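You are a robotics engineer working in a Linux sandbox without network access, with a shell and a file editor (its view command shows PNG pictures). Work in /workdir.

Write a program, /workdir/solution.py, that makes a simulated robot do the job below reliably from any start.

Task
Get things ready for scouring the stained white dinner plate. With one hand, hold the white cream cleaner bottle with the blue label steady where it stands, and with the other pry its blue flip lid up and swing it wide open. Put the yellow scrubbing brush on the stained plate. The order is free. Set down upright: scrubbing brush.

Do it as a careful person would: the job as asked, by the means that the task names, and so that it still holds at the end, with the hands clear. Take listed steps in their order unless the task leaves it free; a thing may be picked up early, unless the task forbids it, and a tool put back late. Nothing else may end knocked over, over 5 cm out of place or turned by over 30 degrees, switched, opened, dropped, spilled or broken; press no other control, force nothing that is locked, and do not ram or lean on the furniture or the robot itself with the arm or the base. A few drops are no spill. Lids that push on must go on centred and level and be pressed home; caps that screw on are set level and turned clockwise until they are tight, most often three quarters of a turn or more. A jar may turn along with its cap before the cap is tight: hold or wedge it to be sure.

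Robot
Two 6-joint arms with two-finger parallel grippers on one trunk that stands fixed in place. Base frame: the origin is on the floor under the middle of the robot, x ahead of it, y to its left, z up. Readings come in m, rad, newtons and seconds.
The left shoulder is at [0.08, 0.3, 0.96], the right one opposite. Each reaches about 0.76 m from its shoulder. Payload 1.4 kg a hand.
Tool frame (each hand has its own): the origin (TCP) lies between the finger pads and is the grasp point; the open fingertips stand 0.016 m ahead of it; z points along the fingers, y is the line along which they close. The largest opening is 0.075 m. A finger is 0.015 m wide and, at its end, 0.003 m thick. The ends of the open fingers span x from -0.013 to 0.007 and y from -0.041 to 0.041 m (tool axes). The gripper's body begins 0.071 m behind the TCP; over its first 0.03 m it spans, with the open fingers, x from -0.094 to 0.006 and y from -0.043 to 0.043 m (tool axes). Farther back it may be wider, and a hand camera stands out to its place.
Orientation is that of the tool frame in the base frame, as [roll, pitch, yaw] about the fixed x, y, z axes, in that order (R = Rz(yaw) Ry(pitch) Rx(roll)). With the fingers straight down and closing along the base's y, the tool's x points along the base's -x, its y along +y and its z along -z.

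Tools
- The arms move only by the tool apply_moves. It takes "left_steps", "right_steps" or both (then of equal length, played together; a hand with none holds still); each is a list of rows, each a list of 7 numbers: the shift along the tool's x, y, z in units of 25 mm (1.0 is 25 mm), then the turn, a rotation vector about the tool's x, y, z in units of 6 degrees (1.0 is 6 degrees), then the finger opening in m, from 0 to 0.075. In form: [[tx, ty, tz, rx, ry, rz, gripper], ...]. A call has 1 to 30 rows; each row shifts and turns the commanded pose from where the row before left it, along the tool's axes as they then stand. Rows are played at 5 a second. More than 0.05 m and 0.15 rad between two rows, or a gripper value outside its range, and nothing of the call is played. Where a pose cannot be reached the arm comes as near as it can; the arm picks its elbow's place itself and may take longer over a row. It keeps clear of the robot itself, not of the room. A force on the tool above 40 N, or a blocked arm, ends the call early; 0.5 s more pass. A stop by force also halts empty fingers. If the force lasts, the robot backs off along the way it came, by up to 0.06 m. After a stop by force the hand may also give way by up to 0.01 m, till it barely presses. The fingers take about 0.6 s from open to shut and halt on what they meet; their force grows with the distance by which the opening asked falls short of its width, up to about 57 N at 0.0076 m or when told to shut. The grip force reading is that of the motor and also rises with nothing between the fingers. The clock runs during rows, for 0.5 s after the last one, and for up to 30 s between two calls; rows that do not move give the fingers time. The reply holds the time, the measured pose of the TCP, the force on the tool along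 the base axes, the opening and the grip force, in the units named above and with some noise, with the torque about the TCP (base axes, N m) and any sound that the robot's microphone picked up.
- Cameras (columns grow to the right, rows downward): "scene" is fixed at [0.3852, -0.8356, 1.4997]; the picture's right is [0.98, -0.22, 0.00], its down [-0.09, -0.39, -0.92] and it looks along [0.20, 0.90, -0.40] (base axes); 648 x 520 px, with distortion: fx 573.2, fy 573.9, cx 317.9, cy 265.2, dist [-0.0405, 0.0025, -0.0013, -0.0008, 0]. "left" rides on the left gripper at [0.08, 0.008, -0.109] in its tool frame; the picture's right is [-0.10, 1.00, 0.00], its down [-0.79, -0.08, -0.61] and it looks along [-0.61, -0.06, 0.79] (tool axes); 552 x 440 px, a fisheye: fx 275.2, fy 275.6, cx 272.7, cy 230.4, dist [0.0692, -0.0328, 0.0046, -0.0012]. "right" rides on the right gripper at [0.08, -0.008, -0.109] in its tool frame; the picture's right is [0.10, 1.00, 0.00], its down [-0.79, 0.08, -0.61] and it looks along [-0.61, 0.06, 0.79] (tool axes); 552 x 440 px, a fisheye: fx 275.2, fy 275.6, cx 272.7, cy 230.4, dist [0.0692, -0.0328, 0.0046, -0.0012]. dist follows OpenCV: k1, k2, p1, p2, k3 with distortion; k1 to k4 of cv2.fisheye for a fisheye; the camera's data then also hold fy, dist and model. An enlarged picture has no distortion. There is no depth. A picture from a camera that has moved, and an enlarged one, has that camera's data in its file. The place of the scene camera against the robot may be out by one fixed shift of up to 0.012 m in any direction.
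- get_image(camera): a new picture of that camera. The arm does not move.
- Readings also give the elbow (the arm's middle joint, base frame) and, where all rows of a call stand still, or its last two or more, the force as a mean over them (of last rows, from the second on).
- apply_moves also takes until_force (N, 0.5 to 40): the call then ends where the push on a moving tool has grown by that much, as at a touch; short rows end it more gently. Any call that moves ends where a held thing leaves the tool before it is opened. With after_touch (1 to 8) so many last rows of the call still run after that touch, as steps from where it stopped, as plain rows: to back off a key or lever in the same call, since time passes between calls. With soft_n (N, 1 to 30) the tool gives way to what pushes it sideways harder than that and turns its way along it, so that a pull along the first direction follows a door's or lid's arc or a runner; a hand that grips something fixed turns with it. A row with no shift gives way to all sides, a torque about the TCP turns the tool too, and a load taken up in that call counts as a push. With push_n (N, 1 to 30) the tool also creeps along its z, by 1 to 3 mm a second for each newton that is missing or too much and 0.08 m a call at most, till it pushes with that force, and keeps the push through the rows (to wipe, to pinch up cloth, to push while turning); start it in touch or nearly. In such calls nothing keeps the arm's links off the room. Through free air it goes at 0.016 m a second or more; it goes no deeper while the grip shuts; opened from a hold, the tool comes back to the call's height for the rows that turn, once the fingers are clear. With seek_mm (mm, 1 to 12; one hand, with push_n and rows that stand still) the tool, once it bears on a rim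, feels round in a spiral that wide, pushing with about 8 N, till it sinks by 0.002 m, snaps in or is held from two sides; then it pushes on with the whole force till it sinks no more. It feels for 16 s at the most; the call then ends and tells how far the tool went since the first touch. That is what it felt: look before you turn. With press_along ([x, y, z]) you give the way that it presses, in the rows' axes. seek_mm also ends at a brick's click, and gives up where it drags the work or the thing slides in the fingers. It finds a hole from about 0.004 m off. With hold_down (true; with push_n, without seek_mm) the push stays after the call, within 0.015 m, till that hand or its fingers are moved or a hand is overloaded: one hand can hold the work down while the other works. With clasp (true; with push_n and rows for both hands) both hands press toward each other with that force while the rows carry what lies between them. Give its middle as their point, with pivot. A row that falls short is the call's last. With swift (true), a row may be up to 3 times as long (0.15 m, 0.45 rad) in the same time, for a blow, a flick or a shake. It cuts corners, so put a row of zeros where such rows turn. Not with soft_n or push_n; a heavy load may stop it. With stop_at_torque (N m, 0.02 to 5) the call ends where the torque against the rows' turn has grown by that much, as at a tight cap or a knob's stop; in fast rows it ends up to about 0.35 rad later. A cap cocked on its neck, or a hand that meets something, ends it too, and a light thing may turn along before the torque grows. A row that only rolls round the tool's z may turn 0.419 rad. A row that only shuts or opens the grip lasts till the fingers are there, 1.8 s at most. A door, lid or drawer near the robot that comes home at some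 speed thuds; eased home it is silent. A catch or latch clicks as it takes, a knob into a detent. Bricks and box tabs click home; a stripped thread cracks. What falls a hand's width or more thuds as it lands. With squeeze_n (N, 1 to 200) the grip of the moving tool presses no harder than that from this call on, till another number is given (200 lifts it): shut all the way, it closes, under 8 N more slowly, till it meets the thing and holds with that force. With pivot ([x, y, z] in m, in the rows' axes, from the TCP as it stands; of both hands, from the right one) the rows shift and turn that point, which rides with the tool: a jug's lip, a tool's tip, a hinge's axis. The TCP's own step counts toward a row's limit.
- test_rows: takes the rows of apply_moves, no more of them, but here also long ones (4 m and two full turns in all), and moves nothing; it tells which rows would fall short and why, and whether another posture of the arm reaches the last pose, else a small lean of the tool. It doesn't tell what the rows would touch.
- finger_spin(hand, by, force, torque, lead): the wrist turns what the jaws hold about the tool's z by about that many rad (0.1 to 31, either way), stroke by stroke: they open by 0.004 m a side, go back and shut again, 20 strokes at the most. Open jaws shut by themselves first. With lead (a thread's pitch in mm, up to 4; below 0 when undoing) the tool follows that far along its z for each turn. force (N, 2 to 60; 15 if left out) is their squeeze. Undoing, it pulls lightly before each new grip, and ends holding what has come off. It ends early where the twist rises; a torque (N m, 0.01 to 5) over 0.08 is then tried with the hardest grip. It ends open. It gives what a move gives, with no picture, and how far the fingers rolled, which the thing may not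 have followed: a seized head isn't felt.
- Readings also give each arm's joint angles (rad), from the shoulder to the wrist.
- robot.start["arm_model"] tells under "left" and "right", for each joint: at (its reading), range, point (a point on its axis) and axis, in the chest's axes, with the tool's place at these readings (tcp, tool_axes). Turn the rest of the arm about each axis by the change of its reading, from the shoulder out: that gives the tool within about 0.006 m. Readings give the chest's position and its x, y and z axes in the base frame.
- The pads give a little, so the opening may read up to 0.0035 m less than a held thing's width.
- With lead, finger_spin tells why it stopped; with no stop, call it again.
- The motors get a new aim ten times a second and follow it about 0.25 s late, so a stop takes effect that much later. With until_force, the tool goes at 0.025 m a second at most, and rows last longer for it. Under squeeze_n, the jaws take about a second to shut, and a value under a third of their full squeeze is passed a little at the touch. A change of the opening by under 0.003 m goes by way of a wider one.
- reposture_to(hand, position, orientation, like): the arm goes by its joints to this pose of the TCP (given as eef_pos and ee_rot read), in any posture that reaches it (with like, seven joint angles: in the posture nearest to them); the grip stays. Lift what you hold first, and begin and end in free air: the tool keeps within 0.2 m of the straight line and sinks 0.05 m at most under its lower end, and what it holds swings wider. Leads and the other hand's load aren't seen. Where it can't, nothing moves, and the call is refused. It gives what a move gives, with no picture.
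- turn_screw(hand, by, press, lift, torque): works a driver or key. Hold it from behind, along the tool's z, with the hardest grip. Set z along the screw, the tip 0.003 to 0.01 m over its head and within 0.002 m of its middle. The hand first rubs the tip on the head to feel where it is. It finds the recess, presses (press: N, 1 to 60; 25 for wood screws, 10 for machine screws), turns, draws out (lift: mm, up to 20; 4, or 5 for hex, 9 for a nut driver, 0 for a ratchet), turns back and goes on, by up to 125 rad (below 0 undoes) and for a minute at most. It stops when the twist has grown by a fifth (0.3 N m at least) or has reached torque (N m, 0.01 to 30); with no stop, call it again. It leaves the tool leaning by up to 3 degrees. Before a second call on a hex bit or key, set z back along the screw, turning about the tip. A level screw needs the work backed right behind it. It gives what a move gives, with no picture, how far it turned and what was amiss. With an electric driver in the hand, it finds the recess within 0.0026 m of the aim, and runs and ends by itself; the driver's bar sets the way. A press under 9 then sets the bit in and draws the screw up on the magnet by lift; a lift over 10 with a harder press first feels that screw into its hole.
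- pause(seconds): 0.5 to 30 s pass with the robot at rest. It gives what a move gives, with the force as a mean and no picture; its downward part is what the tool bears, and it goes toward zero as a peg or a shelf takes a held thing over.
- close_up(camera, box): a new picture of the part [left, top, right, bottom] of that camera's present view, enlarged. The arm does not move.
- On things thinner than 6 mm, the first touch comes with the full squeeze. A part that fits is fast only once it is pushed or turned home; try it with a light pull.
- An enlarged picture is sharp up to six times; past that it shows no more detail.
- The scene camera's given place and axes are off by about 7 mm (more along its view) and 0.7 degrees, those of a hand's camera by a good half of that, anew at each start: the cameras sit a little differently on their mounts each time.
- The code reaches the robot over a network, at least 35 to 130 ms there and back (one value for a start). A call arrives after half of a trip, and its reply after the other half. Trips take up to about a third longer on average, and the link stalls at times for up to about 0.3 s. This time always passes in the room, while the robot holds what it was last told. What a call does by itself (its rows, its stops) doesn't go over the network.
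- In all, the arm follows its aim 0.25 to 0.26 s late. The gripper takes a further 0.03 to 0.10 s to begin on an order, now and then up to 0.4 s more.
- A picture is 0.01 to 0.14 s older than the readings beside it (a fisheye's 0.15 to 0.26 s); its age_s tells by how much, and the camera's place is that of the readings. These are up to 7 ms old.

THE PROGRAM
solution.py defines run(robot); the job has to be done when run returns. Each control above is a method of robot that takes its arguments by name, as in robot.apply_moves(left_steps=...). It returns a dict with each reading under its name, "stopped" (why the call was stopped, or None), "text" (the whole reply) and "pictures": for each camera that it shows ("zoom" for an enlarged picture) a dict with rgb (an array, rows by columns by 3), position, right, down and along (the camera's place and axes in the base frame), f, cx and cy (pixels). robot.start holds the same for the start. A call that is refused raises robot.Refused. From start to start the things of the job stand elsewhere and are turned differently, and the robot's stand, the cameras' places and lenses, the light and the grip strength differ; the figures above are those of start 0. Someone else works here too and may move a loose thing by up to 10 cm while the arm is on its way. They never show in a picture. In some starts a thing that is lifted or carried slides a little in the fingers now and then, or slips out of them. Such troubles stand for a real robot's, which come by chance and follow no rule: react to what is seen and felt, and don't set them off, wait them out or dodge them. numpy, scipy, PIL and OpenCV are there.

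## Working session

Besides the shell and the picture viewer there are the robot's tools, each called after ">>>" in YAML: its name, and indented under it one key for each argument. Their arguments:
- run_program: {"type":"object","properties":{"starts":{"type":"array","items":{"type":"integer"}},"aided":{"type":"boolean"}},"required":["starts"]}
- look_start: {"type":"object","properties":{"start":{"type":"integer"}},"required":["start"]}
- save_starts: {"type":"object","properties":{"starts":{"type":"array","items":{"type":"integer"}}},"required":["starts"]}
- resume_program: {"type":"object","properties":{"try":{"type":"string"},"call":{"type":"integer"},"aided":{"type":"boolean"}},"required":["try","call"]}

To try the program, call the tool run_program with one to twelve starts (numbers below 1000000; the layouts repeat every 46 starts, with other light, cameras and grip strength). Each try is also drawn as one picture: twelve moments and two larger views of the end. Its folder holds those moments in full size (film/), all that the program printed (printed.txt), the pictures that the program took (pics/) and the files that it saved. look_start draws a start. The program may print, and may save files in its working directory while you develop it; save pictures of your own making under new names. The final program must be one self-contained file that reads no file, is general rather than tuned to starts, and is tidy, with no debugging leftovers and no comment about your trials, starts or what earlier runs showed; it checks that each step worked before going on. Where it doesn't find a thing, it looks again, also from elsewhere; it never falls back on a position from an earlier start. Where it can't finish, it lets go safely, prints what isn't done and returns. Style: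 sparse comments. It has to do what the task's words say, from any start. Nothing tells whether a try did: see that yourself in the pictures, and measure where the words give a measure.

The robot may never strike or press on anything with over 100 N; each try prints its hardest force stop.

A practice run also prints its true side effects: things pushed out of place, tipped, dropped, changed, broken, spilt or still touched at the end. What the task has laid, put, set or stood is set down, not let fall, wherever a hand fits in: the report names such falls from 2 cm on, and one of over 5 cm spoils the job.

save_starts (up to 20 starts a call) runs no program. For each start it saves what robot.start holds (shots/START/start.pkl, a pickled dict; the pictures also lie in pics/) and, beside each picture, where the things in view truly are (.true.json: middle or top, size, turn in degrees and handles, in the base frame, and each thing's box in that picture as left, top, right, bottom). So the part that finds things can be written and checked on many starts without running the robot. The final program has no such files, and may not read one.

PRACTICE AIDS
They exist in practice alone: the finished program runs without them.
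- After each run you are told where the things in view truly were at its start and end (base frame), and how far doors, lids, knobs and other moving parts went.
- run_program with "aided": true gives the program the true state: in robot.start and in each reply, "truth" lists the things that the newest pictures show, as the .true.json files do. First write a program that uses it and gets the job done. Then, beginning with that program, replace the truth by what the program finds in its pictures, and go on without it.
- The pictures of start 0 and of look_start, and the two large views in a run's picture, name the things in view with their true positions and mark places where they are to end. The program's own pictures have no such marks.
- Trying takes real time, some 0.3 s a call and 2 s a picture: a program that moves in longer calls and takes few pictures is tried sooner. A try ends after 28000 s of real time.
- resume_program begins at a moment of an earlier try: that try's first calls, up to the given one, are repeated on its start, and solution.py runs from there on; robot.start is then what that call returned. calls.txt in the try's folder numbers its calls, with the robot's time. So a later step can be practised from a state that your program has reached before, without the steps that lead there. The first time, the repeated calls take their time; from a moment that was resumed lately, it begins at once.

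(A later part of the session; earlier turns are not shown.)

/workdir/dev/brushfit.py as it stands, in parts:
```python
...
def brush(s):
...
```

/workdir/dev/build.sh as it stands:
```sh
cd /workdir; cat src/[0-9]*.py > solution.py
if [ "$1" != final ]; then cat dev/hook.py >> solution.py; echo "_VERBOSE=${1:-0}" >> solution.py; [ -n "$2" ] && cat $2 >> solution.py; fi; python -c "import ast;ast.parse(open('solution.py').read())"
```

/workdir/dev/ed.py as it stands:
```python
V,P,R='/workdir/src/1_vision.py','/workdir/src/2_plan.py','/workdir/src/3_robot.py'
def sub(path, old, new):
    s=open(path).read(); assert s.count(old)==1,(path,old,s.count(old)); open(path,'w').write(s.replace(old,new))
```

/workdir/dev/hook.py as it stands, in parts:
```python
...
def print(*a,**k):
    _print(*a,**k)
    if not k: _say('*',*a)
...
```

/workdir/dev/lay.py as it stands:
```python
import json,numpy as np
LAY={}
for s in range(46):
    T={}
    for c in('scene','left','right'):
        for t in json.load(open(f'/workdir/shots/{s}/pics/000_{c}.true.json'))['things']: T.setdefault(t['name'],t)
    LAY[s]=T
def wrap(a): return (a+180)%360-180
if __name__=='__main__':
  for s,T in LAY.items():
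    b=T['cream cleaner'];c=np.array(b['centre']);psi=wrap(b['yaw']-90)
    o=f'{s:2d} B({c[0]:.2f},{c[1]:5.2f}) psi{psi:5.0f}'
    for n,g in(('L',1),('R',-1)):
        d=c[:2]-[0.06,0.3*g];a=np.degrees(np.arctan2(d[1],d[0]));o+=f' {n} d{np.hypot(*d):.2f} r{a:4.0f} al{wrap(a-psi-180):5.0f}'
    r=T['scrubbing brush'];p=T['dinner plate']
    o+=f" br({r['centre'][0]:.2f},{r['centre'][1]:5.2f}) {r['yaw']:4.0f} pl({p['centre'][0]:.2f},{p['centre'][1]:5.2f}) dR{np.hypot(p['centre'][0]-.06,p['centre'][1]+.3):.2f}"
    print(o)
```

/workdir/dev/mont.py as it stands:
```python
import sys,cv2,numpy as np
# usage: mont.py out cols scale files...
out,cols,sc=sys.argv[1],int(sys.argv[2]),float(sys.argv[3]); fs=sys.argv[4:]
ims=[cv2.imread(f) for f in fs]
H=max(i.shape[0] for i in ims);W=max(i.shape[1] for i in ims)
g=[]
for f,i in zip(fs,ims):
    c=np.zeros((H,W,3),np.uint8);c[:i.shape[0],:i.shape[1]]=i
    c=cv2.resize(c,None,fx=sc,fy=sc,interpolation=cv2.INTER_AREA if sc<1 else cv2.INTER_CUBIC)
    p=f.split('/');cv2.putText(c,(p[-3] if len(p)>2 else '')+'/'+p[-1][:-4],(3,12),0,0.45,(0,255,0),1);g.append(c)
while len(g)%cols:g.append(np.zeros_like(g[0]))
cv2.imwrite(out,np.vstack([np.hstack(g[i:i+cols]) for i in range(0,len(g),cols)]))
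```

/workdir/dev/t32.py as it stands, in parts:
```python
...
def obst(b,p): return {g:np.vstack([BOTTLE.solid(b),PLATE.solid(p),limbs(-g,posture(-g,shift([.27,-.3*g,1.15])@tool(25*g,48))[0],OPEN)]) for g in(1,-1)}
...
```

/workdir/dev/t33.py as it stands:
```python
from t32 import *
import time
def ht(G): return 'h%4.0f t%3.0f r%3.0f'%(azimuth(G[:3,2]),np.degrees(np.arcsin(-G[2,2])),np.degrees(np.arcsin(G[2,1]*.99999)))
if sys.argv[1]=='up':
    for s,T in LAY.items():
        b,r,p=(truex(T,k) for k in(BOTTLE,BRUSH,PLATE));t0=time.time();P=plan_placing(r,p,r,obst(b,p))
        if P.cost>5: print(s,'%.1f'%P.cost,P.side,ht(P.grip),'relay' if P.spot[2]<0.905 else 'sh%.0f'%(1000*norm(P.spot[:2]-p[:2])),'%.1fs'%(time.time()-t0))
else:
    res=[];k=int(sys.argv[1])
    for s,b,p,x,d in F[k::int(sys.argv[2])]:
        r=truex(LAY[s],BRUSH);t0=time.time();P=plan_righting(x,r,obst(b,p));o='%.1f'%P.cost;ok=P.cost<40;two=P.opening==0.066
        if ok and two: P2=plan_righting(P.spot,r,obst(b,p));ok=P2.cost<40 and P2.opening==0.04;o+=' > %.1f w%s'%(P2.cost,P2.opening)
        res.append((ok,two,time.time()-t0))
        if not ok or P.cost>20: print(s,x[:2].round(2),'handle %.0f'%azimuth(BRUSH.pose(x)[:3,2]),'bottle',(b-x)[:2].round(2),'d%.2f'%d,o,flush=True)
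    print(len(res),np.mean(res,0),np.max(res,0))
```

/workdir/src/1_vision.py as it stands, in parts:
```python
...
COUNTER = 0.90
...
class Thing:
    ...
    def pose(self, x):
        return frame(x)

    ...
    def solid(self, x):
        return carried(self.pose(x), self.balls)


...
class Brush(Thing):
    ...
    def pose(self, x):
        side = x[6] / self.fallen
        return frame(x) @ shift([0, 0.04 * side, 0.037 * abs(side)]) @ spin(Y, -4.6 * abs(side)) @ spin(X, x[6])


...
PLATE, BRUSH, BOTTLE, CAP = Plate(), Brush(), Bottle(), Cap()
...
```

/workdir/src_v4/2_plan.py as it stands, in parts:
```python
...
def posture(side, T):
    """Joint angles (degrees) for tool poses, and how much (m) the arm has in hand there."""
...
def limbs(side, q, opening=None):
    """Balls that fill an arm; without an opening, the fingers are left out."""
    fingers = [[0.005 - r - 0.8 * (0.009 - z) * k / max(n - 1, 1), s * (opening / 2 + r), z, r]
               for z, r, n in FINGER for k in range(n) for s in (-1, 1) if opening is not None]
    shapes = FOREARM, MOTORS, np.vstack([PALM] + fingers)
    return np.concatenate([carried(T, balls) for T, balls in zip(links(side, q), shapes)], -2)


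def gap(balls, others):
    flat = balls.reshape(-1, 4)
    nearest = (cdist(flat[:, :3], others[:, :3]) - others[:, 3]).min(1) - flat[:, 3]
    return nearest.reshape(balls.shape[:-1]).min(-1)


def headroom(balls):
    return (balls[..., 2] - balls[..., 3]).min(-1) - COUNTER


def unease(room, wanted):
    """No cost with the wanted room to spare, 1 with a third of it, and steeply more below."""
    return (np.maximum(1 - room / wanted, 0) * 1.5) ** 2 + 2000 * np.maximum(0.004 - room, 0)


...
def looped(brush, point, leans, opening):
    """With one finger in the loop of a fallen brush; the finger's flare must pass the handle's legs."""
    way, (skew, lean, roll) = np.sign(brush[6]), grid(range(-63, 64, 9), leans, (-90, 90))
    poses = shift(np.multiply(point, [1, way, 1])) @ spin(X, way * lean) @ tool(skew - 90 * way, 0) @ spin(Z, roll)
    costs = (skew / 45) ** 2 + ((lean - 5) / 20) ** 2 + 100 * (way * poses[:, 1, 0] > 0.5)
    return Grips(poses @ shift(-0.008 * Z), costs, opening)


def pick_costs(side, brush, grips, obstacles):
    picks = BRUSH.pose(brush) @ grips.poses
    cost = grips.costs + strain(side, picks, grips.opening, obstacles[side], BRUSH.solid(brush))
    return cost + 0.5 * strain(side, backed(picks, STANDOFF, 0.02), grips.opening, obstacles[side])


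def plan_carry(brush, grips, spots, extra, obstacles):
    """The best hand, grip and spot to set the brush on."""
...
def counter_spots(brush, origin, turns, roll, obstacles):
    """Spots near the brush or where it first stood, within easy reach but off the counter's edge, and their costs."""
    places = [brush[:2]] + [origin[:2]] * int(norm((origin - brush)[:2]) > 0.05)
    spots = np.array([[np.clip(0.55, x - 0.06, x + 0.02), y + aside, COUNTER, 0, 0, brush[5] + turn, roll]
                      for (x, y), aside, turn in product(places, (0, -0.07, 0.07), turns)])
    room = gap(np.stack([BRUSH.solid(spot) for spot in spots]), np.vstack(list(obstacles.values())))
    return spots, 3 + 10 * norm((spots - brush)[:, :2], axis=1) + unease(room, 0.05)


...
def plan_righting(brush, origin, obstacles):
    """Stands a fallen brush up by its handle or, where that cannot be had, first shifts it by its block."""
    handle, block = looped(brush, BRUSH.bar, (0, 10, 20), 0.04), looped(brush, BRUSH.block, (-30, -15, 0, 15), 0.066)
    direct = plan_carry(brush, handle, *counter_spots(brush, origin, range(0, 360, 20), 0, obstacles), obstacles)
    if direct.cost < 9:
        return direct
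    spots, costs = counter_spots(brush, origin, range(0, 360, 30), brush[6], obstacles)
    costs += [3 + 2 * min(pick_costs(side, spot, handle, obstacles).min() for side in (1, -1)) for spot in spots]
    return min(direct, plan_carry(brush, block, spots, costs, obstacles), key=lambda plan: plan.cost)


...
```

```bash
cd /workdir && head -22 runs/052_start46/dbg.txt | cut -c1-130; grep -E "^\*|plan|jaws.*\(0,\)" runs/053_start39/dbg.txt | cut -c1-110; cat > dev/t39.py <<'E'
from t32 import *
b=np.array([.458,.198,1.105,0,0,-83,0]);p=np.array([.725,-.1,.9,0,0,0])
x=np.array(eval(sys.argv[1]),float);o=obst(b,p)
handle, block = looped(x, BRUSH.bar, (0, 10, 20), 0.04), looped(x, BRUSH.block, (-30, -15, 0, 15), 0.066)
for n,g in(('handle',handle),('block',block)):
  for side in(1,-1):
    c=pick_costs(side,x,g,o);k=c.argmin();T=BRUSH.pose(x)@g.poses[k];q,sl=posture(side,T);B=limbs(side,q,g.opening)
    print(n,side,c.min().round(1),'own %.1f'%g.costs[k],q.round(),'slack %.3f head %.3f gap %.3f'%(sl,headroom(B),gap(B,o[side])))
print(plan_righting(x,x,o).cost)
E
```

```text
c1 apply_moves None ['left hand out of reach, approached as far as the arm can: row 3 (row 3: joint 4 at its end (1 is at the shou
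  mount left [-1.2 -0.5 -2.9]
c6 apply_moves None ['right hand out of reach, approached as far as the arm can: row 3 (row 3: joint 4 at its end (1 is at the sho
  mount right [-4.6  1.7  1.1]
fit01 c12 Plate q0.97 [714 -101 907|-0.4 -0.3 1.3] true [725 -100 900|0.0 0.0 107.0] S 0.04
fit02 c14 Bottle q0.75 [447 202 1100|0.9 -0.3 276.5|-0] true [458 198 1106|0.0 0.0 -83.0|-0] S 0.04
fit03 c16 Brush q0.46 [510 -130 887|-8.8 -8.5 289.4|0] true [511 -113 879|106.0 0.0 108.0] S 0.04
fit04 c16 Brush q0.66 [498 -119 900|-2.2 0.3 107.6|106] true [511 -113 879|106.0 0.0 108.0] S 0.04
fit05 c16 Brush q0.61 [501 -131 902|3.9 8.7 286.6|-106] true [511 -113 879|106.0 0.0 108.0] S 0.04
fit06 c16 Brush q0.42 [522 -118 886|-2.3 -7.1 280.7|80] true [511 -113 879|106.0 0.0 108.0] S 0.04
fit07 c16 Brush q0.41 [507 -120 898|-1.8 1.3 110.6|-80] true [511 -113 879|106.0 0.0 108.0] S 0.04
fit08 c18 Brush q0.40 [598 -205 860|4.1 -1.9 118.0|-0] true [511 -113 879|106.0 0.0 108.0] H 0.04
fit09 c18 Brush q0.63 [511 -130 914|-2.0 -0.6 106.3|105] true [511 -113 879|106.0 0.0 108.0] H 0.04
fit10 c18 Brush q0.55 [523 -150 907|7.7 -2.5 285.8|-105] true [511 -113 879|106.0 0.0 108.0] H 0.04
fit11 c18 Brush q0.50 [539 -178 877|-5.0 9.3 120.5|80] true [511 -113 879|106.0 0.0 108.0] H 0.04
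fit12 c18 Brush q0.41 [503 -152 894|3.9 5.8 284.6|-80] true [511 -113 879|106.0 0.0 108.0] H 0.04
fit13 c19 Brush q0.27 [582 113 836|5.1 -0.7 130.0|-0] true [511 -113 879|106.0 0.0 108.0] H 0.04
fit14 c19 Brush q0.28 [572 136 876|3.2 0.9 115.1|105] true [511 -113 879|106.0 0.0 108.0] H 0.04
fit15 c19 Brush q0.32 [609 99 845|-3.5 -4.6 134.7|-106] true [511 -113 879|106.0 0.0 108.0] H 0.04
fit16 c19 Brush q0.25 [575 76 838|-2.7 1.6 151.0|80] true [511 -113 879|106.0 0.0 108.0] H 0.04
fit17 c19 Brush q0.31 [645 83 816|0.8 -0.9 140.7|-80] true [511 -113 879|106.0 0.0 108.0] H 0.04
fit18 c21 Brush q0.49 [561 -82 859|3.6 -5.0 288.8|0] true [511 -113 879|106.0 0.0 108.0] H 0.04
plan right 7.3 -1 h-144 t-0 r90 w40 [550 -143 900|0.0 0.0 576.8|0]
  c33 jaws right (0,) 0.0173 [-0.4 -0.5  0.1] [ 0.1 -0.  -0.1]
plan brush 2.7 -1 h180 t20 r0 w60 [766 -192 911|0.0 0.0 188.7|0]
  c89 jaws right (0,) 0.0255 [-0.1  0.   0.1] [ 0. -0. -0.]
plan hold 1.3 -1 h0 t4 r0 z-89
```

```bash
cd /workdir && grep -m3 -B1 "plan right" runs/052_start46/dbg.txt | cut -c1-130; cd dev; python t39.py "[.498,-.119,.9,0,0,107.6,105.5]"; python mont.py m.png 2 0.8 ../runs/052_start46/fit04.jpg ../runs/052_start46/film/*01*.png 2>&1 | tail -1
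```

```text
fit22 c21 Brush q0.75 [510 -107 902|2.3 4.8 126.9|-80] true [511 -113 879|106.0 0.0 108.0] H 0.04
plan right 60.9 -1 h-80 t-30 r-60 w66 [537 -179 900|0.0 0.0 411.2|105]
--
fit59 c35 Brush q0.76 [502 -113 907|-5.2 5.2 111.9|-80] true [511 -113 879|106.0 0.0 108.0] H 0.04
plan right 59.8 -1 h-80 t-30 r-60 w66 [537 -179 900|0.0 0.0 410.8|105]
--
fit96 c49 Brush q0.75 [509 -108 902|2.3 4.8 126.6|-80] true [511 -113 879|106.0 0.0 108.0] H 0.04
plan right 57.6 -1 h-80 t-30 r-60 w66 [536 -180 900|0.0 0.0 410.3|105]
handle 1 37.2 own 2.0 [-30.  61.  44.  29. -46.   5.] slack 0.017 head -0.011 gap 0.021
handle -1 447.3 own 0.4 [  8.  75.  14. 113.  28.  78.] slack -0.059 head -0.013 gap 0.043
block 1 2.0 own 1.5 [-37.  54.  44.  42. -35.  14.] slack 0.018 head 0.027 gap 0.070
block -1 3.5 own 3.1 [14. 27. 80. 58.  5. 88.] slack 0.059 head 0.027 gap 0.076
18.290946741797413
```

```bash
cd /workdir && sed -n 22,28p runs/052_start46/dbg.txt | cut -c1-130; python dev/mont.py dev/m.png 4 0.8 runs/052_start46/fit{04,09,15,19,20,21,22,05}.jpg
```

```text
fit18 c21 Brush q0.49 [561 -82 859|3.6 -5.0 288.8|0] true [511 -113 879|106.0 0.0 108.0] H 0.04
fit19 c21 Brush q0.75 [517 -109 911|-4.1 -1.2 111.2|105] true [511 -113 879|106.0 0.0 108.0] H 0.04
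fit20 c21 Brush q0.55 [502 -116 910|-2.5 9.3 127.2|-105] true [511 -113 879|106.0 0.0 108.0] H 0.04
fit21 c21 Brush q0.73 [498 -114 906|-8.4 16.9 115.6|80] true [511 -113 879|106.0 0.0 108.0] H 0.04
fit22 c21 Brush q0.75 [510 -107 902|2.3 4.8 126.9|-80] true [511 -113 879|106.0 0.0 108.0] H 0.04
plan right 60.9 -1 h-80 t-30 r-60 w66 [537 -179 900|0.0 0.0 411.2|105]
* the brush or the plate is out of reach
```

View /workdir/dev/m.png

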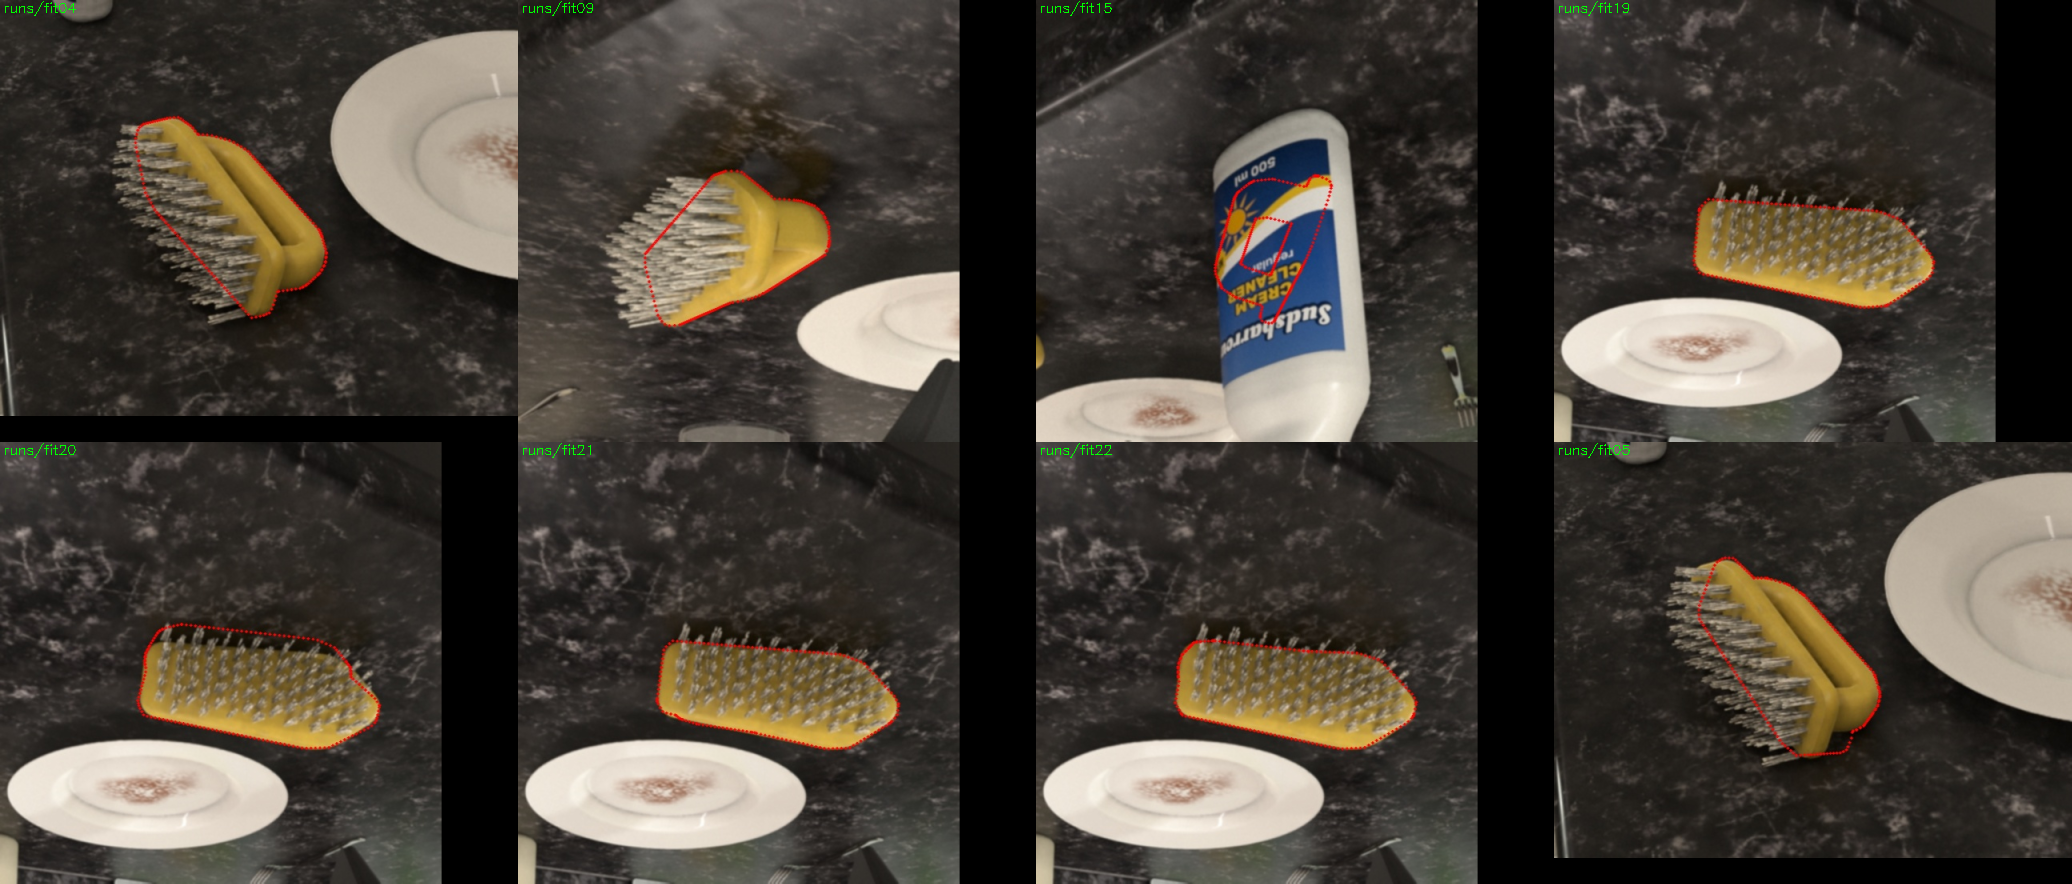

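```bash
cd /workdir/dev && cat > t40.py <<'E'
from t32 import *
import time
b=np.array([.458,.198,1.105,0,0,-83,0]);p=np.array([.714,-.101,.9,0,0,0]);o=obst(b,p)
x=np.array([.517,-.109,.9,0,0,111.2,105.5])
handle, block = looped(x, BRUSH.bar, (0, 10, 20), 0.04), looped(x, BRUSH.block, (-30, -15, 0, 15), 0.066)
for dx in (0.02,0,-0.03,-0.06):
  for dy in(-0.14,-0.07,0,0.07,0.14):
    spots=np.array([[x[0]+dx,x[1]+dy,COUNTER,0,0,x[5]+t,x[6]] for t in range(0,360,30)])
    room=gap(np.stack([BRUSH.solid(s) for s in spots]),np.vstack(list(o.values())))
    c1=unease(room,0.05);c2=np.array([2*min(pick_costs(sd,s,handle,o).min() for sd in(1,-1)) for s in spots])
    P=plan_carry(x,block,spots,6+c1+c2,o);k=np.argmin(abs(spots[:,5]-P.spot[5]));print(dx,dy,'%.1f'%P.cost,P.side,'turn',k*30,'room %.1f next %.1f'%(c1[k],c2[k]))
E
time python t40.py
```

```text
0.02 -0.14 23.8 -1 turn 300 room 0.7 next 7.6
0.02 -0.07 60.5 -1 turn 300 room 37.9 next 6.9
0.02 0 85.1 1 turn 60 room 68.3 next 8.2
0.02 0.07 78.2 -1 turn 300 room 5.4 next 41.7
0.02 0.14 17.0 1 turn 120 room 0.1 next 7.8
0 -0.14 22.6 -1 turn 300 room 0.1 next 7.2
0 -0.07 20.2 1 turn 30 room 1.1 next 10.5
0 0 42.4 -1 turn 300 room 18.6 next 7.5
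0 0.07 30.4 -1 turn 300 room 1.0 next 8.2
0 0.14 16.6 1 turn 120 room 0.0 next 7.8
-0.03 -0.14 22.0 -1 turn 300 room 0.0 next 7.0
-0.03 -0.07 16.5 1 turn 30 room 0.1 next 7.8
-0.03 0 17.3 1 turn 30 room 0.9 next 7.8
-0.03 0.07 17.0 1 turn 30 room 0.6 next 7.9
-0.03 0.14 16.3 1 turn 90 room 0.0 next 8.1
-0.06 -0.14 16.7 1 turn 30 room 0.0 next 7.8
-0.06 -0.07 16.4 1 turn 30 room 0.0 next 7.8
-0.06 0 16.4 1 turn 0 room 0.0 next 7.8
-0.06 0.07 16.2 1 turn 90 room 0.0 next 7.8
-0.06 0.14 16.1 1 turn 90 room 0.0 next 7.8
real	0m2.321s
user	0m2.432s
sys	0m0.080s
```

```bash
cd /workdir && python - <<'E'
import sys;sys.path.insert(0,'dev')
from ed import *
sub(P,'''    places = [brush[:2]] + [origin[:2]] * int(norm((origin - brush)[:2]) > 0.05)
    spots = np.array([[np.clip(0.55, x - 0.06, x + 0.02), y + aside, COUNTER, 0, 0, brush[5] + turn, roll]
                      for (x, y), aside, turn in product(places, (0, -0.07, 0.07), turns)])
''','''    places = [brush[:2]] + [origin[:2]] * int(norm((origin - brush)[:2]) > 0.05)
    offsets = [(0, 0), (0, -0.07), (0, 0.07)] + [(0.02, -0.08), (0.02, 0.08), (0, -0.13), (0, 0.13)] * bool(roll)
    spots = np.array([[np.clip(0.55, x - 0.06, x + 0.02) - back, y + aside, COUNTER, 0, 0, brush[5] + turn, roll]
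                      for (x, y), (back, aside), turn in product(places, offsets, turns)])
''')
E
cd dev; python t39.py "[.517,-.109,.9,0,0,111.2,105.5]" | tail -1; (python t33.py 1 8 > a.txt & python t33.py 2 8 > b.txt; wait); cat a.txt b.txt
```

```text
18.601706207953818
16 [ 0.6  -0.08] handle 38 bottle [-0.13  0.15] d0.17 inf
25 [ 0.73 -0.15] handle -33 bottle [-0.11  0.37] d0.09 20.1 > 6.5 w0.04
37 [ 0.64 -0.31] handle -10 bottle [-0.15  0.24] d0.15 inf
41 [ 0.65 -0.19] handle 18 bottle [-0.04  0.31] d0.17 inf
29 [0.89655172 0.24137931 0.37900067] [1.         1.         1.15791106]
10 [ 0.67 -0.18] handle -6 bottle [-0.06  0.31] d0.15 inf
14 [ 0.74 -0.11] handle 85 bottle [-0.16  0.31] d0.07 21.3 > 6.6 w0.04
16 [ 0.61 -0.14] handle 5 bottle [-0.14  0.21] d0.16 inf
26 [ 0.63 -0.11] handle 33 bottle [-0.05  0.26] d0.20 26.8 > 7.3 w0.04
29 [0.93103448 0.37931034 0.44788421] [1.         1.         1.48782897]
```

```bash
cd /workdir && python - <<'E'
import sys;sys.path.insert(0,'dev')
from ed import *
sub(P,"counter_spots(brush, origin, range(0, 360, 30), brush[6], obstacles)","counter_spots(brush, origin, range(0, 360, 30), np.sign(brush[6]) * BRUSH.fallen, obstacles)")
E
bash dev/build.sh 0; awk 'length>120' src/*.py
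```

```text
(no output)
```

>>> run_program:
  starts: [208,210,212,213,214,215,216,218,220,221]
  aided: true

```text
start 208: the program ran to its end; ended at 246 s after 169 calls; force stops 0; side effects: none; picture: runs/054_start208/film.png
truly, at the start (base frame, m): cream cleaner middle [0.516, 0.172, 1.003], turned 76.0 degrees; cream cleaner flip lid middle [0.516, 0.172, 1.11], turned to -0.0 degrees (shut 0.0, open 150.0); scrubbing brush middle [0.579, -0.039, 0.942], turned 41.0 degrees; dinner plate middle [0.82, -0.16, 0.912], turned -90.0 degrees; dishwasher start button middle [0.445, -0.26, 0.771], slid to -0.0 (shut 0.0, open 0.002); dishwasher power button middle [0.445, 0.08, 0.771], slid to -0.0 (shut 0.0, open 0.002); dishwasher program dial middle [0.436, 0.02, 0.777], turned to 0.0 degrees (shut 0.0, open 240.0)
truly, at the end (base frame, m): cream cleaner middle [0.514, 0.173, 1.003], turned 77.0 degrees; cream cleaner flip lid middle [0.476, 0.182, 1.114], turned to 150.0 degrees (shut 0.0, open 150.0); scrubbing brush middle [0.818, -0.161, 0.948], turned -4.0 degrees; dinner plate middle [0.82, -0.16, 0.912], turned -90.0 degrees; dishwasher start button middle [0.445, -0.26, 0.771], slid to -0.0 (shut 0.0, open 0.002)
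truly, parts that move: cream cleaner flip lid turns from 0 (shut) to 150 (open) degrees: -0 at the start, -0 to 150 on the way, 150 at the end; dishwasher start button slides from 0 (shut) to 2 (open) mm: -0 at the start, -0 to -0 on the way, -0 at the end; dishwasher power button slides from 0 (shut) to 2 (open) mm: -0 at the start, -0 to -0 on the way, -0 at the end; dishwasher program dial turns from 0 (shut) to 240 (open) degrees: 0 at the start, 0 to 0 on the way, 0 at the end; pull nozzle slides from 0 (shut) to 4 (open) mm: -0 at the start, -0 to -0 on the way, -0 at the end

start 210: the program ran to its end; ended at 489 s after 309 calls; force stops 0; side effects: none; picture: runs/054_start210/film.png
truly, at the start (base frame, m): cream cleaner middle [0.584, 0.143, 1.003], turned 49.0 degrees; cream cleaner flip lid middle [0.584, 0.143, 1.11], turned to -0.0 degrees (shut 0.0, open 150.0); scrubbing brush middle [0.553, -0.143, 0.942], turned 103.0 degrees; dinner plate middle [0.82, -0.179, 0.912], turned -90.0 degrees; dishwasher start button middle [0.445, -0.26, 0.771], slid to -0.0 (shut 0.0, open 0.002); dishwasher power button middle [0.445, 0.08, 0.771], slid to -0.0 (shut 0.0, open 0.002); dishwasher program dial middle [0.436, 0.02, 0.777], turned to 0.0 degrees (shut 0.0, open 240.0)
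truly, at the end (base frame, m): cream cleaner middle [0.583, 0.144, 1.003], turned 50.0 degrees; cream cleaner flip lid middle [0.553, 0.169, 1.114], turned to 149.3 degrees (shut 0.0, open 150.0); scrubbing brush middle [0.792, -0.186, 0.956], turned 8.0 degrees; dinner plate middle [0.82, -0.179, 0.912], turned -90.0 degrees; dishwasher start button middle [0.445, -0.26, 0.771], slid to -0.0 (shut 0.0, open 0.002)
truly, parts that move: cream cleaner flip lid turns from 0 (shut) to 150 (open) degrees: -0 at the start, -0 to 149.3 on the way, 149.3 at the end; dishwasher start button slides from 0 (shut) to 2 (open) mm: -0 at the start, -0 to -0 on the way, -0 at the end; dishwasher power button slides from 0 (shut) to 2 (open) mm: -0 at the start, -0 to -0 on the way, -0 at the end; dishwasher program dial turns from 0 (shut) to 240 (open) degrees: 0 at the start, 0 to 0 on the way, 0 at the end; pull nozzle slides from 0 (shut) to 4 (open) mm: -0 at the start, -0 to -0 on the way, -0 at the end
the right hand does not see the brush where it was
the right hand was stopped: stopped in row 1 (right hand): the held thing left the tool; the commanded pose is now the measured one

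start 212: the program ran to its end; ended at 334 s after 221 calls; force stops 0; side effects: none; picture: runs/054_start212/film.png
truly, at the start (base frame, m): cream cleaner middle [0.527, 0.098, 1.003], turned -103.0 degrees; cream cleaner flip lid middle [0.527, 0.098, 1.11], turned to -0.0 degrees (shut 0.0, open 150.0); scrubbing brush middle [0.578, -0.107, 0.942], turned 13.0 degrees; dinner plate middle [0.82, -0.154, 0.912], turned -90.0 degrees; dishwasher start button middle [0.445, -0.26, 0.771], slid to -0.0 (shut 0.0, open 0.002); dishwasher power button middle [0.445, 0.08, 0.771], slid to -0.0 (shut 0.0, open 0.002); dishwasher program dial middle [0.436, 0.02, 0.777], turned to 0.0 degrees (shut 0.0, open 240.0)
truly, at the end (base frame, m): cream cleaner middle [0.527, 0.1, 1.003], turned -103.0 degrees; cream cleaner flip lid middle [0.565, 0.091, 1.114], turned to 150.0 degrees (shut 0.0, open 150.0); scrubbing brush middle [0.819, -0.154, 0.948], turned 25.0 degrees; dinner plate middle [0.82, -0.154, 0.912], turned -90.0 degrees; dishwasher start button middle [0.445, -0.26, 0.771], slid to -0.0 (shut 0.0, open 0.002)
truly, parts that move: cream cleaner flip lid turns from 0 (shut) to 150 (open) degrees: -0 at the start, -0 to 150 on the way, 150 at the end; dishwasher start button slides from 0 (shut) to 2 (open) mm: -0 at the start, -0 to -0 on the way, -0 at the end; dishwasher power button slides from 0 (shut) to 2 (open) mm: -0 at the start, -0 to -0 on the way, -0 at the end; dishwasher program dial turns from 0 (shut) to 240 (open) degrees: 0 at the start, 0 to 0 on the way, 0 at the end

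start 213: the program ran to its end; ended at 469 s after 302 calls; force stops 0; side effects: none; picture: runs/054_start213/film.png
truly, at the start (base frame, m): cream cleaner middle [0.519, 0.079, 1.003], turned -21.0 degrees; cream cleaner flip lid middle [0.519, 0.079, 1.11], turned to -0.0 degrees (shut 0.0, open 150.0); scrubbing brush middle [0.384, -0.188, 0.942], turned 170.0 degrees; dinner plate middle [0.659, -0.288, 0.912], turned -98.0 degrees; dishwasher power button middle [0.345, 0.18, 0.771], slid to -0.0 (shut 0.0, open 0.002); dishwasher program dial middle [0.336, 0.12, 0.777], turned to 0.0 degrees (shut 0.0, open 240.0); middle cupboard drawer middle [0.556, -0.486, 0.771], slid to 0.0 (shut 0.0, open 0.473); dishwasher start button middle [0.345, -0.16, 0.771], slid to -0.0 (shut 0.0, open 0.002); teaspoon middle [0.6, -0.65, 0.907], turned -90.0 degrees
truly, at the end (base frame, m): cream cleaner middle [0.524, 0.082, 1.003], turned -20.0 degrees; cream cleaner flip lid middle [0.538, 0.119, 1.114], turned to 150.0 degrees (shut 0.0, open 150.0); scrubbing brush middle [0.664, -0.284, 0.948], turned 180.0 degrees; dinner plate middle [0.66, -0.288, 0.912], turned -98.0 degrees; dishwasher power button middle [0.345, 0.18, 0.771], slid to -0.0 (shut 0.0, open 0.002); dishwasher program dial middle [0.336, 0.12, 0.777], turned to 0.0 degrees (shut 0.0, open 240.0); dishwasher start button middle [0.345, -0.16, 0.771], slid to -0.0 (shut 0.0, open 0.002)
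truly, parts that move: cream cleaner flip lid turns from 0 (shut) to 150 (open) degrees: -0 at the start, -0 to 150 on the way, 150 at the end; dishwasher power button slides from 0 (shut) to 2 (open) mm: -0 at the start, -0 to -0 on the way, -0 at the end; dishwasher program dial turns from 0 (shut) to 240 (open) degrees: 0 at the start, 0 to 0 on the way, 0 at the end; middle cupboard drawer slides from 0 (shut) to 473 (open) mm: 0 at the start, 0 to 0 on the way, 0 at the end; dishwasher start button slides from 0 (shut) to 2 (open) mm: -0 at the start, -0 to -0 on the way, -0 at the end

start 214: the program ran to its end; ended at 283 s after 188 calls; force stops 0; side effects: none; picture: runs/054_start214/film.png
truly, at the start (base frame, m): cream cleaner middle [0.504, 0.098, 1.003], turned -3.0 degrees; cream cleaner flip lid middle [0.504, 0.098, 1.11], turned to -0.0 degrees (shut 0.0, open 150.0); scrubbing brush middle [0.496, -0.088, 0.942], turned -3.0 degrees; dinner plate middle [0.742, -0.131, 0.912], turned 86.0 degrees; dishwasher power button middle [0.395, 0.28, 0.771], slid to -0.0 (shut 0.0, open 0.002); dishwasher program dial middle [0.386, 0.22, 0.777], turned to 0.0 degrees (shut 0.0, open 240.0); dishwasher start button middle [0.395, -0.06, 0.771], slid to -0.0 (shut 0.0, open 0.002); middle cupboard drawer middle [0.606, -0.386, 0.771], slid to 0.0 (shut 0.0, open 0.473); teaspoon middle [0.65, -0.55, 0.907], turned -90.0 degrees
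truly, at the end (base frame, m): cream cleaner middle [0.505, 0.097, 1.003], turned -3.0 degrees; cream cleaner flip lid middle [0.508, 0.137, 1.114], turned to 150.0 degrees (shut 0.0, open 150.0); scrubbing brush middle [0.748, -0.132, 0.948], turned 14.0 degrees; dinner plate middle [0.744, -0.131, 0.912], turned 86.0 degrees; dishwasher program dial middle [0.386, 0.22, 0.777], turned to 0.0 degrees (shut 0.0, open 240.0)
truly, parts that move: cream cleaner flip lid turns from 0 (shut) to 150 (open) degrees: -0 at the start, -0 to 150 on the way, 150 at the end; dishwasher power button slides from 0 (shut) to 2 (open) mm: -0 at the start, -0 to -0 on the way, -0 at the end; dishwasher program dial turns from 0 (shut) to 240 (open) degrees: 0 at the start, 0 to 0 on the way, 0 at the end; dishwasher start button slides from 0 (shut) to 2 (open) mm: -0 at the start, -0 to -0 on the way, -0 at the end; middle cupboard drawer slides from 0 (shut) to 473 (open) mm: 0 at the start, 0 to 0 on the way, 0 at the end

start 215: the program ran to its end; ended at 299 s after 200 calls; force stops 0; side effects: none; picture: runs/054_start215/film.png
truly, at the start (base frame, m): cream cleaner middle [0.538, 0.247, 1.003], turned 39.0 degrees; cream cleaner flip lid middle [0.538, 0.247, 1.11], turned to -0.0 degrees (shut 0.0, open 150.0); scrubbing brush middle [0.518, -0.011, 0.942], turned 85.0 degrees; dinner plate middle [0.754, -0.149, 0.912], turned -87.0 degrees; dishwasher start button middle [0.395, -0.21, 0.771], slid to -0.0 (shut 0.0, open 0.002); dishwasher power button middle [0.395, 0.13, 0.771], slid to -0.0 (shut 0.0, open 0.002); dishwasher program dial middle [0.386, 0.07, 0.777], turned to 0.0 degrees (shut 0.0, open 240.0); middle cupboard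 drawer middle [0.606, -0.536, 0.771], slid to 0.0 (shut 0.0, open 0.473)
truly, at the end (base frame, m): cream cleaner middle [0.538, 0.248, 1.003], turned 39.0 degrees; cream cleaner flip lid middle [0.513, 0.279, 1.114], turned to 150.0 degrees (shut 0.0, open 150.0); scrubbing brush middle [0.758, -0.151, 0.948], turned 11.0 degrees; dinner plate middle [0.754, -0.149, 0.912], turned -87.0 degrees; dishwasher start button middle [0.395, -0.21, 0.771], slid to -0.0 (shut 0.0, open 0.002)
truly, parts that move: cream cleaner flip lid turns from 0 (shut) to 150 (open) degrees: -0 at the start, -0 to 150 on the way, 150 at the end; dishwasher start button slides from 0 (shut) to 2 (open) mm: -0 at the start, -0 to -0 on the way, -0 at the end; dishwasher power button slides from 0 (shut) to 2 (open) mm: -0 at the start, -0 to -0 on the way, -0 at the end; dishwasher program dial turns from 0 (shut) to 240 (open) degrees: 0 at the start, 0 to 0 on the way, 0 at the end; middle cupboard drawer slides from 0 (shut) to 473 (open) mm: 0 at the start, 0 to 0 on the way, 0 at the end; pull nozzle slides from 0 (shut) to 4 (open) mm: -0 at the start, -0 to -0 on the way, -0 at the end

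start 216: the program ran to its end; ended at 305 s after 205 calls; force stops 0; side effects: none; picture: runs/054_start216/film.png
truly, at the start (base frame, m): cream cleaner middle [0.491, 0.045, 1.003], turned 126.0 degrees; cream cleaner flip lid middle [0.491, 0.045, 1.11], turned to -0.0 degrees (shut 0.0, open 150.0); scrubbing brush middle [0.476, -0.276, 0.942], turned 121.0 degrees; dinner plate middle [0.755, -0.283, 0.912], turned -111.0 degrees; dishwasher start button middle [0.445, -0.26, 0.771], slid to -0.0 (shut 0.0, open 0.002); dishwasher power button middle [0.445, 0.08, 0.771], slid to -0.0 (shut 0.0, open 0.002); dishwasher program dial middle [0.436, 0.02, 0.777], turned to 0.0 degrees (shut 0.0, open 240.0)
truly, at the end (base frame, m): cream cleaner middle [0.49, 0.042, 1.003], turned 125.0 degrees; cream cleaner flip lid middle [0.458, 0.019, 1.114], turned to 150.0 degrees (shut 0.0, open 150.0); scrubbing brush middle [0.751, -0.275, 0.948], turned 172.0 degrees; dinner plate middle [0.755, -0.283, 0.912], turned -111.0 degrees; dishwasher start button middle [0.445, -0.26, 0.771], slid to -0.0 (shut 0.0, open 0.002)
truly, parts that move: cream cleaner flip lid turns from 0 (shut) to 150 (open) degrees: -0 at the start, -0 to 150 on the way, 150 at the end; dishwasher start button slides from 0 (shut) to 2 (open) mm: -0 at the start, -0 to -0 on the way, -0 at the end; dishwasher power button slides from 0 (shut) to 2 (open) mm: -0 at the start, -0 to -0 on the way, -0 at the end; dishwasher program dial turns from 0 (shut) to 240 (open) degrees: 0 at the start, 0 to 0 on the way, 0 at the end; middle cupboard drawer slides from 0 (shut) to 473 (open) mm: 0 at the start, 0 to 0 on the way, 0 at the end
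the right hand was stopped: stopped in row 1 (right hand): the held thing left the tool; the commanded pose is now the measured one

start 218: the program ran to its end; ended at 431 s after 281 calls; force stops 0; side effects: none; picture: runs/054_start218/film.png
truly, at the start (base frame, m): cream cleaner middle [0.588, 0.036, 1.003], turned -30.0 degrees; cream cleaner flip lid middle [0.588, 0.036, 1.11], turned to -0.0 degrees (shut 0.0, open 150.0); scrubbing brush middle [0.582, -0.19, 0.942], turned -98.0 degrees; dinner plate middle [0.77, -0.17, 0.912], turned -90.0 degrees; dishwasher power button middle [0.445, 0.23, 0.771], slid to -0.0 (shut 0.0, open 0.002); dishwasher program dial middle [0.436, 0.17, 0.777], turned to 0.0 degrees (shut 0.0, open 240.0); dishwasher start button middle [0.445, -0.11, 0.771], slid to -0.0 (shut 0.0, open 0.002); middle cupboard drawer middle [0.656, -0.436, 0.771], slid to 0.0 (shut 0.0, open 0.473)
truly, at the end (base frame, m): cream cleaner middle [0.591, 0.034, 1.003], turned -30.0 degrees; cream cleaner flip lid middle [0.611, 0.068, 1.114], turned to 150.0 degrees (shut 0.0, open 150.0); scrubbing brush middle [0.742, -0.176, 0.956], turned -160.0 degrees; dinner plate middle [0.77, -0.17, 0.912], turned -90.0 degrees; dishwasher program dial middle [0.436, 0.17, 0.777], turned to 0.0 degrees (shut 0.0, open 240.0)
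truly, parts that move: cream cleaner flip lid turns from 0 (shut) to 150 (open) degrees: -0 at the start, -0 to 150 on the way, 150 at the end; dishwasher power button slides from 0 (shut) to 2 (open) mm: -0 at the start, -0 to -0 on the way, -0 at the end; dishwasher program dial turns from 0 (shut) to 240 (open) degrees: 0 at the start, 0 to 0 on the way, 0 at the end; dishwasher start button slides from 0 (shut) to 2 (open) mm: -0 at the start, -0 to -0 on the way, -0 at the end; middle cupboard drawer slides from 0 (shut) to 473 (open) mm: 0 at the start, 0 to 0 on the way, 0 at the end
the right hand does not see the brush where it was

start 220: the program ran to its end; ended at 331 s after 224 calls; force stops 0; side effects: none; picture: runs/054_start220/film.png
truly, at the start (base frame, m): cream cleaner middle [0.588, 0.171, 1.003], turned 68.0 degrees; cream cleaner flip lid middle [0.588, 0.171, 1.11], turned to -0.0 degrees (shut 0.0, open 150.0); scrubbing brush middle [0.454, -0.001, 0.942], turned 24.0 degrees; dinner plate middle [0.77, -0.006, 0.912], turned -90.0 degrees; dishwasher power button middle [0.395, 0.23, 0.771], slid to -0.0 (shut 0.0, open 0.002); dishwasher program dial middle [0.386, 0.17, 0.777], turned to 0.0 degrees (shut 0.0, open 240.0); dishwasher start button middle [0.395, -0.11, 0.771], slid to -0.0 (shut 0.0, open 0.002); middle cupboard drawer middle [0.606, -0.436, 0.771], slid to 0.0 (shut 0.0, open 0.473)
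truly, at the end (base frame, m): cream cleaner middle [0.593, 0.165, 1.003], turned 67.0 degrees; cream cleaner flip lid middle [0.557, 0.18, 1.114], turned to 150.0 degrees (shut 0.0, open 150.0); scrubbing brush middle [0.752, -0.024, 0.955], turned 23.0 degrees; dinner plate middle [0.77, -0.006, 0.912], turned -90.0 degrees; dishwasher power button middle [0.395, 0.23, 0.771], slid to -0.0 (shut 0.0, open 0.002); dishwasher program dial middle [0.386, 0.17, 0.777], turned to 0.0 degrees (shut 0.0, open 240.0); dishwasher start button middle [0.395, -0.11, 0.771], slid to -0.0 (shut 0.0, open 0.002)
truly, parts that move: cream cleaner flip lid turns from 0 (shut) to 150 (open) degrees: -0 at the start, -0 to 150 on the way, 150 at the end; dishwasher power button slides from 0 (shut) to 2 (open) mm: -0 at the start, -0 to -0 on the way, -0 at the end; dishwasher program dial turns from 0 (shut) to 240 (open) degrees: 0 at the start, 0 to 0 on the way, 0 at the end; dishwasher start button slides from 0 (shut) to 2 (open) mm: -0 at the start, -0 to -0 on the way, -0 at the end; middle cupboard drawer slides from 0 (shut) to 473 (open) mm: 0 at the start, 0 to 0 on the way, 0 at the end

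start 221: the program ran to its end; ended at 401 s after 265 calls; force stops 0; side effects: none; picture: runs/054_start221/film.png
truly, at the start (base frame, m): cream cleaner middle [0.491, -0.065, 1.003], turned 23.0 degrees; cream cleaner flip lid middle [0.491, -0.065, 1.11], turned to -0.0 degrees (shut 0.0, open 150.0); scrubbing brush middle [0.586, -0.299, 0.942], turned 88.0 degrees; dinner plate middle [0.786, -0.266, 0.912], turned -177.0 degrees; dishwasher power button middle [0.445, 0.23, 0.771], slid to -0.0 (shut 0.0, open 0.002); dishwasher program dial middle [0.436, 0.17, 0.777], turned to 0.0 degrees (shut 0.0, open 240.0); dishwasher start button middle [0.445, -0.11, 0.771], slid to -0.0 (shut 0.0, open 0.002); middle cupboard drawer middle [0.656, -0.436, 0.771], slid to 0.0 (shut 0.0, open 0.473)
truly, at the end (base frame, m): cream cleaner middle [0.49, -0.059, 1.003], turned 24.0 degrees; cream cleaner flip lid middle [0.473, -0.023, 1.114], turned to 150.0 degrees (shut 0.0, open 150.0); scrubbing brush middle [0.784, -0.265, 0.948], turned 3.0 degrees; dinner plate middle [0.786, -0.266, 0.912], turned -177.0 degrees; dishwasher program dial middle [0.436, 0.17, 0.777], turned to 0.0 degrees (shut 0.0, open 240.0)
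truly, parts that move: cream cleaner flip lid turns from 0 (shut) to 150 (open) degrees: -0 at the start, -0 to 150 on the way, 150 at the end; dishwasher power button slides from 0 (shut) to 2 (open) mm: -0 at the start, -0 to -0 on the way, -0 at the end; dishwasher program dial turns from 0 (shut) to 240 (open) degrees: 0 at the start, 0 to 0 on the way, 0 at the end; dishwasher start button slides from 0 (shut) to 2 (open) mm: -0 at the start, -0 to -0 on the way, -0 at the end; middle cupboard drawer slides from 0 (shut) to 473 (open) mm: 0 at the start, 0 to 0 on the way, 0 at the end
```

```bash
cd /workdir && for s in 210 218 213; do echo == $s; grep -E -B2 -A3 "does not see" runs/054_start$s/dbg.txt | cut -c1-120; grep -E "^\*|plan" runs/054_start$s/dbg.txt | cut -c1-100; done; for s in 210 218 220; do grep "Brush" runs/054_start$s/dbg.txt | tail -1; done
```

```text
== 210
fit12 c31 Brush q0.55 [583 -67 924|8.1 2.6 291.4|-80] true [605 -61 900|0.0 0.0 103.0] H 0.04
fit13 c32 Brush q0.90 [606 -51 907|0.8 -1.6 105.4|-0] true [605 -61 900|0.0 0.0 103.0] H 0.04
* the right hand does not see the brush where it was
fit14 c37 Plate q0.97 [820 -179 900|-0.1 -0.0 0.1] true [820 -179 900|0.0 0.0 -90.0] S 0.04
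fit15 c39 Bottle q0.81 [581 155 1100|0.7 0.1 49.0|0] true [584 143 1106|0.0 0.0 49.0|-0] S 0.04
fit16 c41 Brush q0.57 [600 -76 905|-2.9 5.5 112.0|0] true [605 -61 900|0.0 0.0 103.0] S 0.04
plan brush 9.9 -1 h-45 t58 r-24 w60 [550 -155 900|0.0 0.0 73.0|0]
* the right hand does not see the brush where it was
plan brush 11.6 -1 h-30 t35 r-36 w60 [550 -72 900|0.0 0.0 13.6|0]
* the right hand was stopped: stopped in row 1 (right hand): the held thing left the tool; the comma
plan brush 11.3 1 h-156 t29 r36 w60 [550 -68 900|0.0 0.0 76.2|0]
plan brush 4.6 -1 h0 t20 r0 w60 [791 -184 911|0.0 0.0 9.0|0]
plan hold 1.4 -1 h0 t4 r0 z-89
== 218
fit07 c27 Brush q0.30 [558 -187 911|2.6 -3.0 258.8|0] true [524 -206 900|0.0 0.0 -96.0] H 0.015
fit08 c29 Brush q0.86 [523 -204 906|0.7 -1.9 264.5|0] true [524 -206 900|0.0 0.0 -96.0] H 0.04
* the right hand does not see the brush where it was
fit09 c34 Plate q0.96 [772 -169 900|-0.5 0.3 0.3] true [770 -170 900|0.0 0.0 -90.0] S 0.04
fit10 c36 Bottle q0.67 [590 38 1102|0.4 -0.3 -29.4|0] true [588 36 1106|0.0 0.0 -30.0|-0] S 0.04
fit11 c38 Brush q0.98 [525 -206 899|-0.8 0.4 264.0|-0] true [524 -206 900|0.0 0.0 -96.0] S 0.04
plan brush 3.5 -1 h169 t23 r-24 w60 [762 -171 911|0.0 0.0 200.4|0]
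* the right hand does not see the brush where it was
plan brush 5.8 -1 h167 t27 r-24 w60 [742 -174 911|0.0 0.0 200.4|0]
plan hold 5.5 1 h0 t12 r0 z-107
== 213
plan brush 0.2 -1 h180 t37 r0 w60 [664 -283 911|0.0 0.0 181.6|0]
plan hold 5.0 1 h0 t12 r0 z-107
fit76 c309 Brush q0.95 [788 -183 909|-2.5 6.3 9.4|0] true [792 -186 905|6.0 0.0 8.0] S 0.04
fit63 c281 Brush q0.97 [747 -171 907|-2.0 5.3 199.9|0] true [742 -176 905|6.0 0.0 -160.0] S 0.04
fit91 c224 Brush q0.84 [762 -26 948|-0.1 1.9 20.9|0] true [752 -24 905|6.0 0.0 23.0] H 0.04
```

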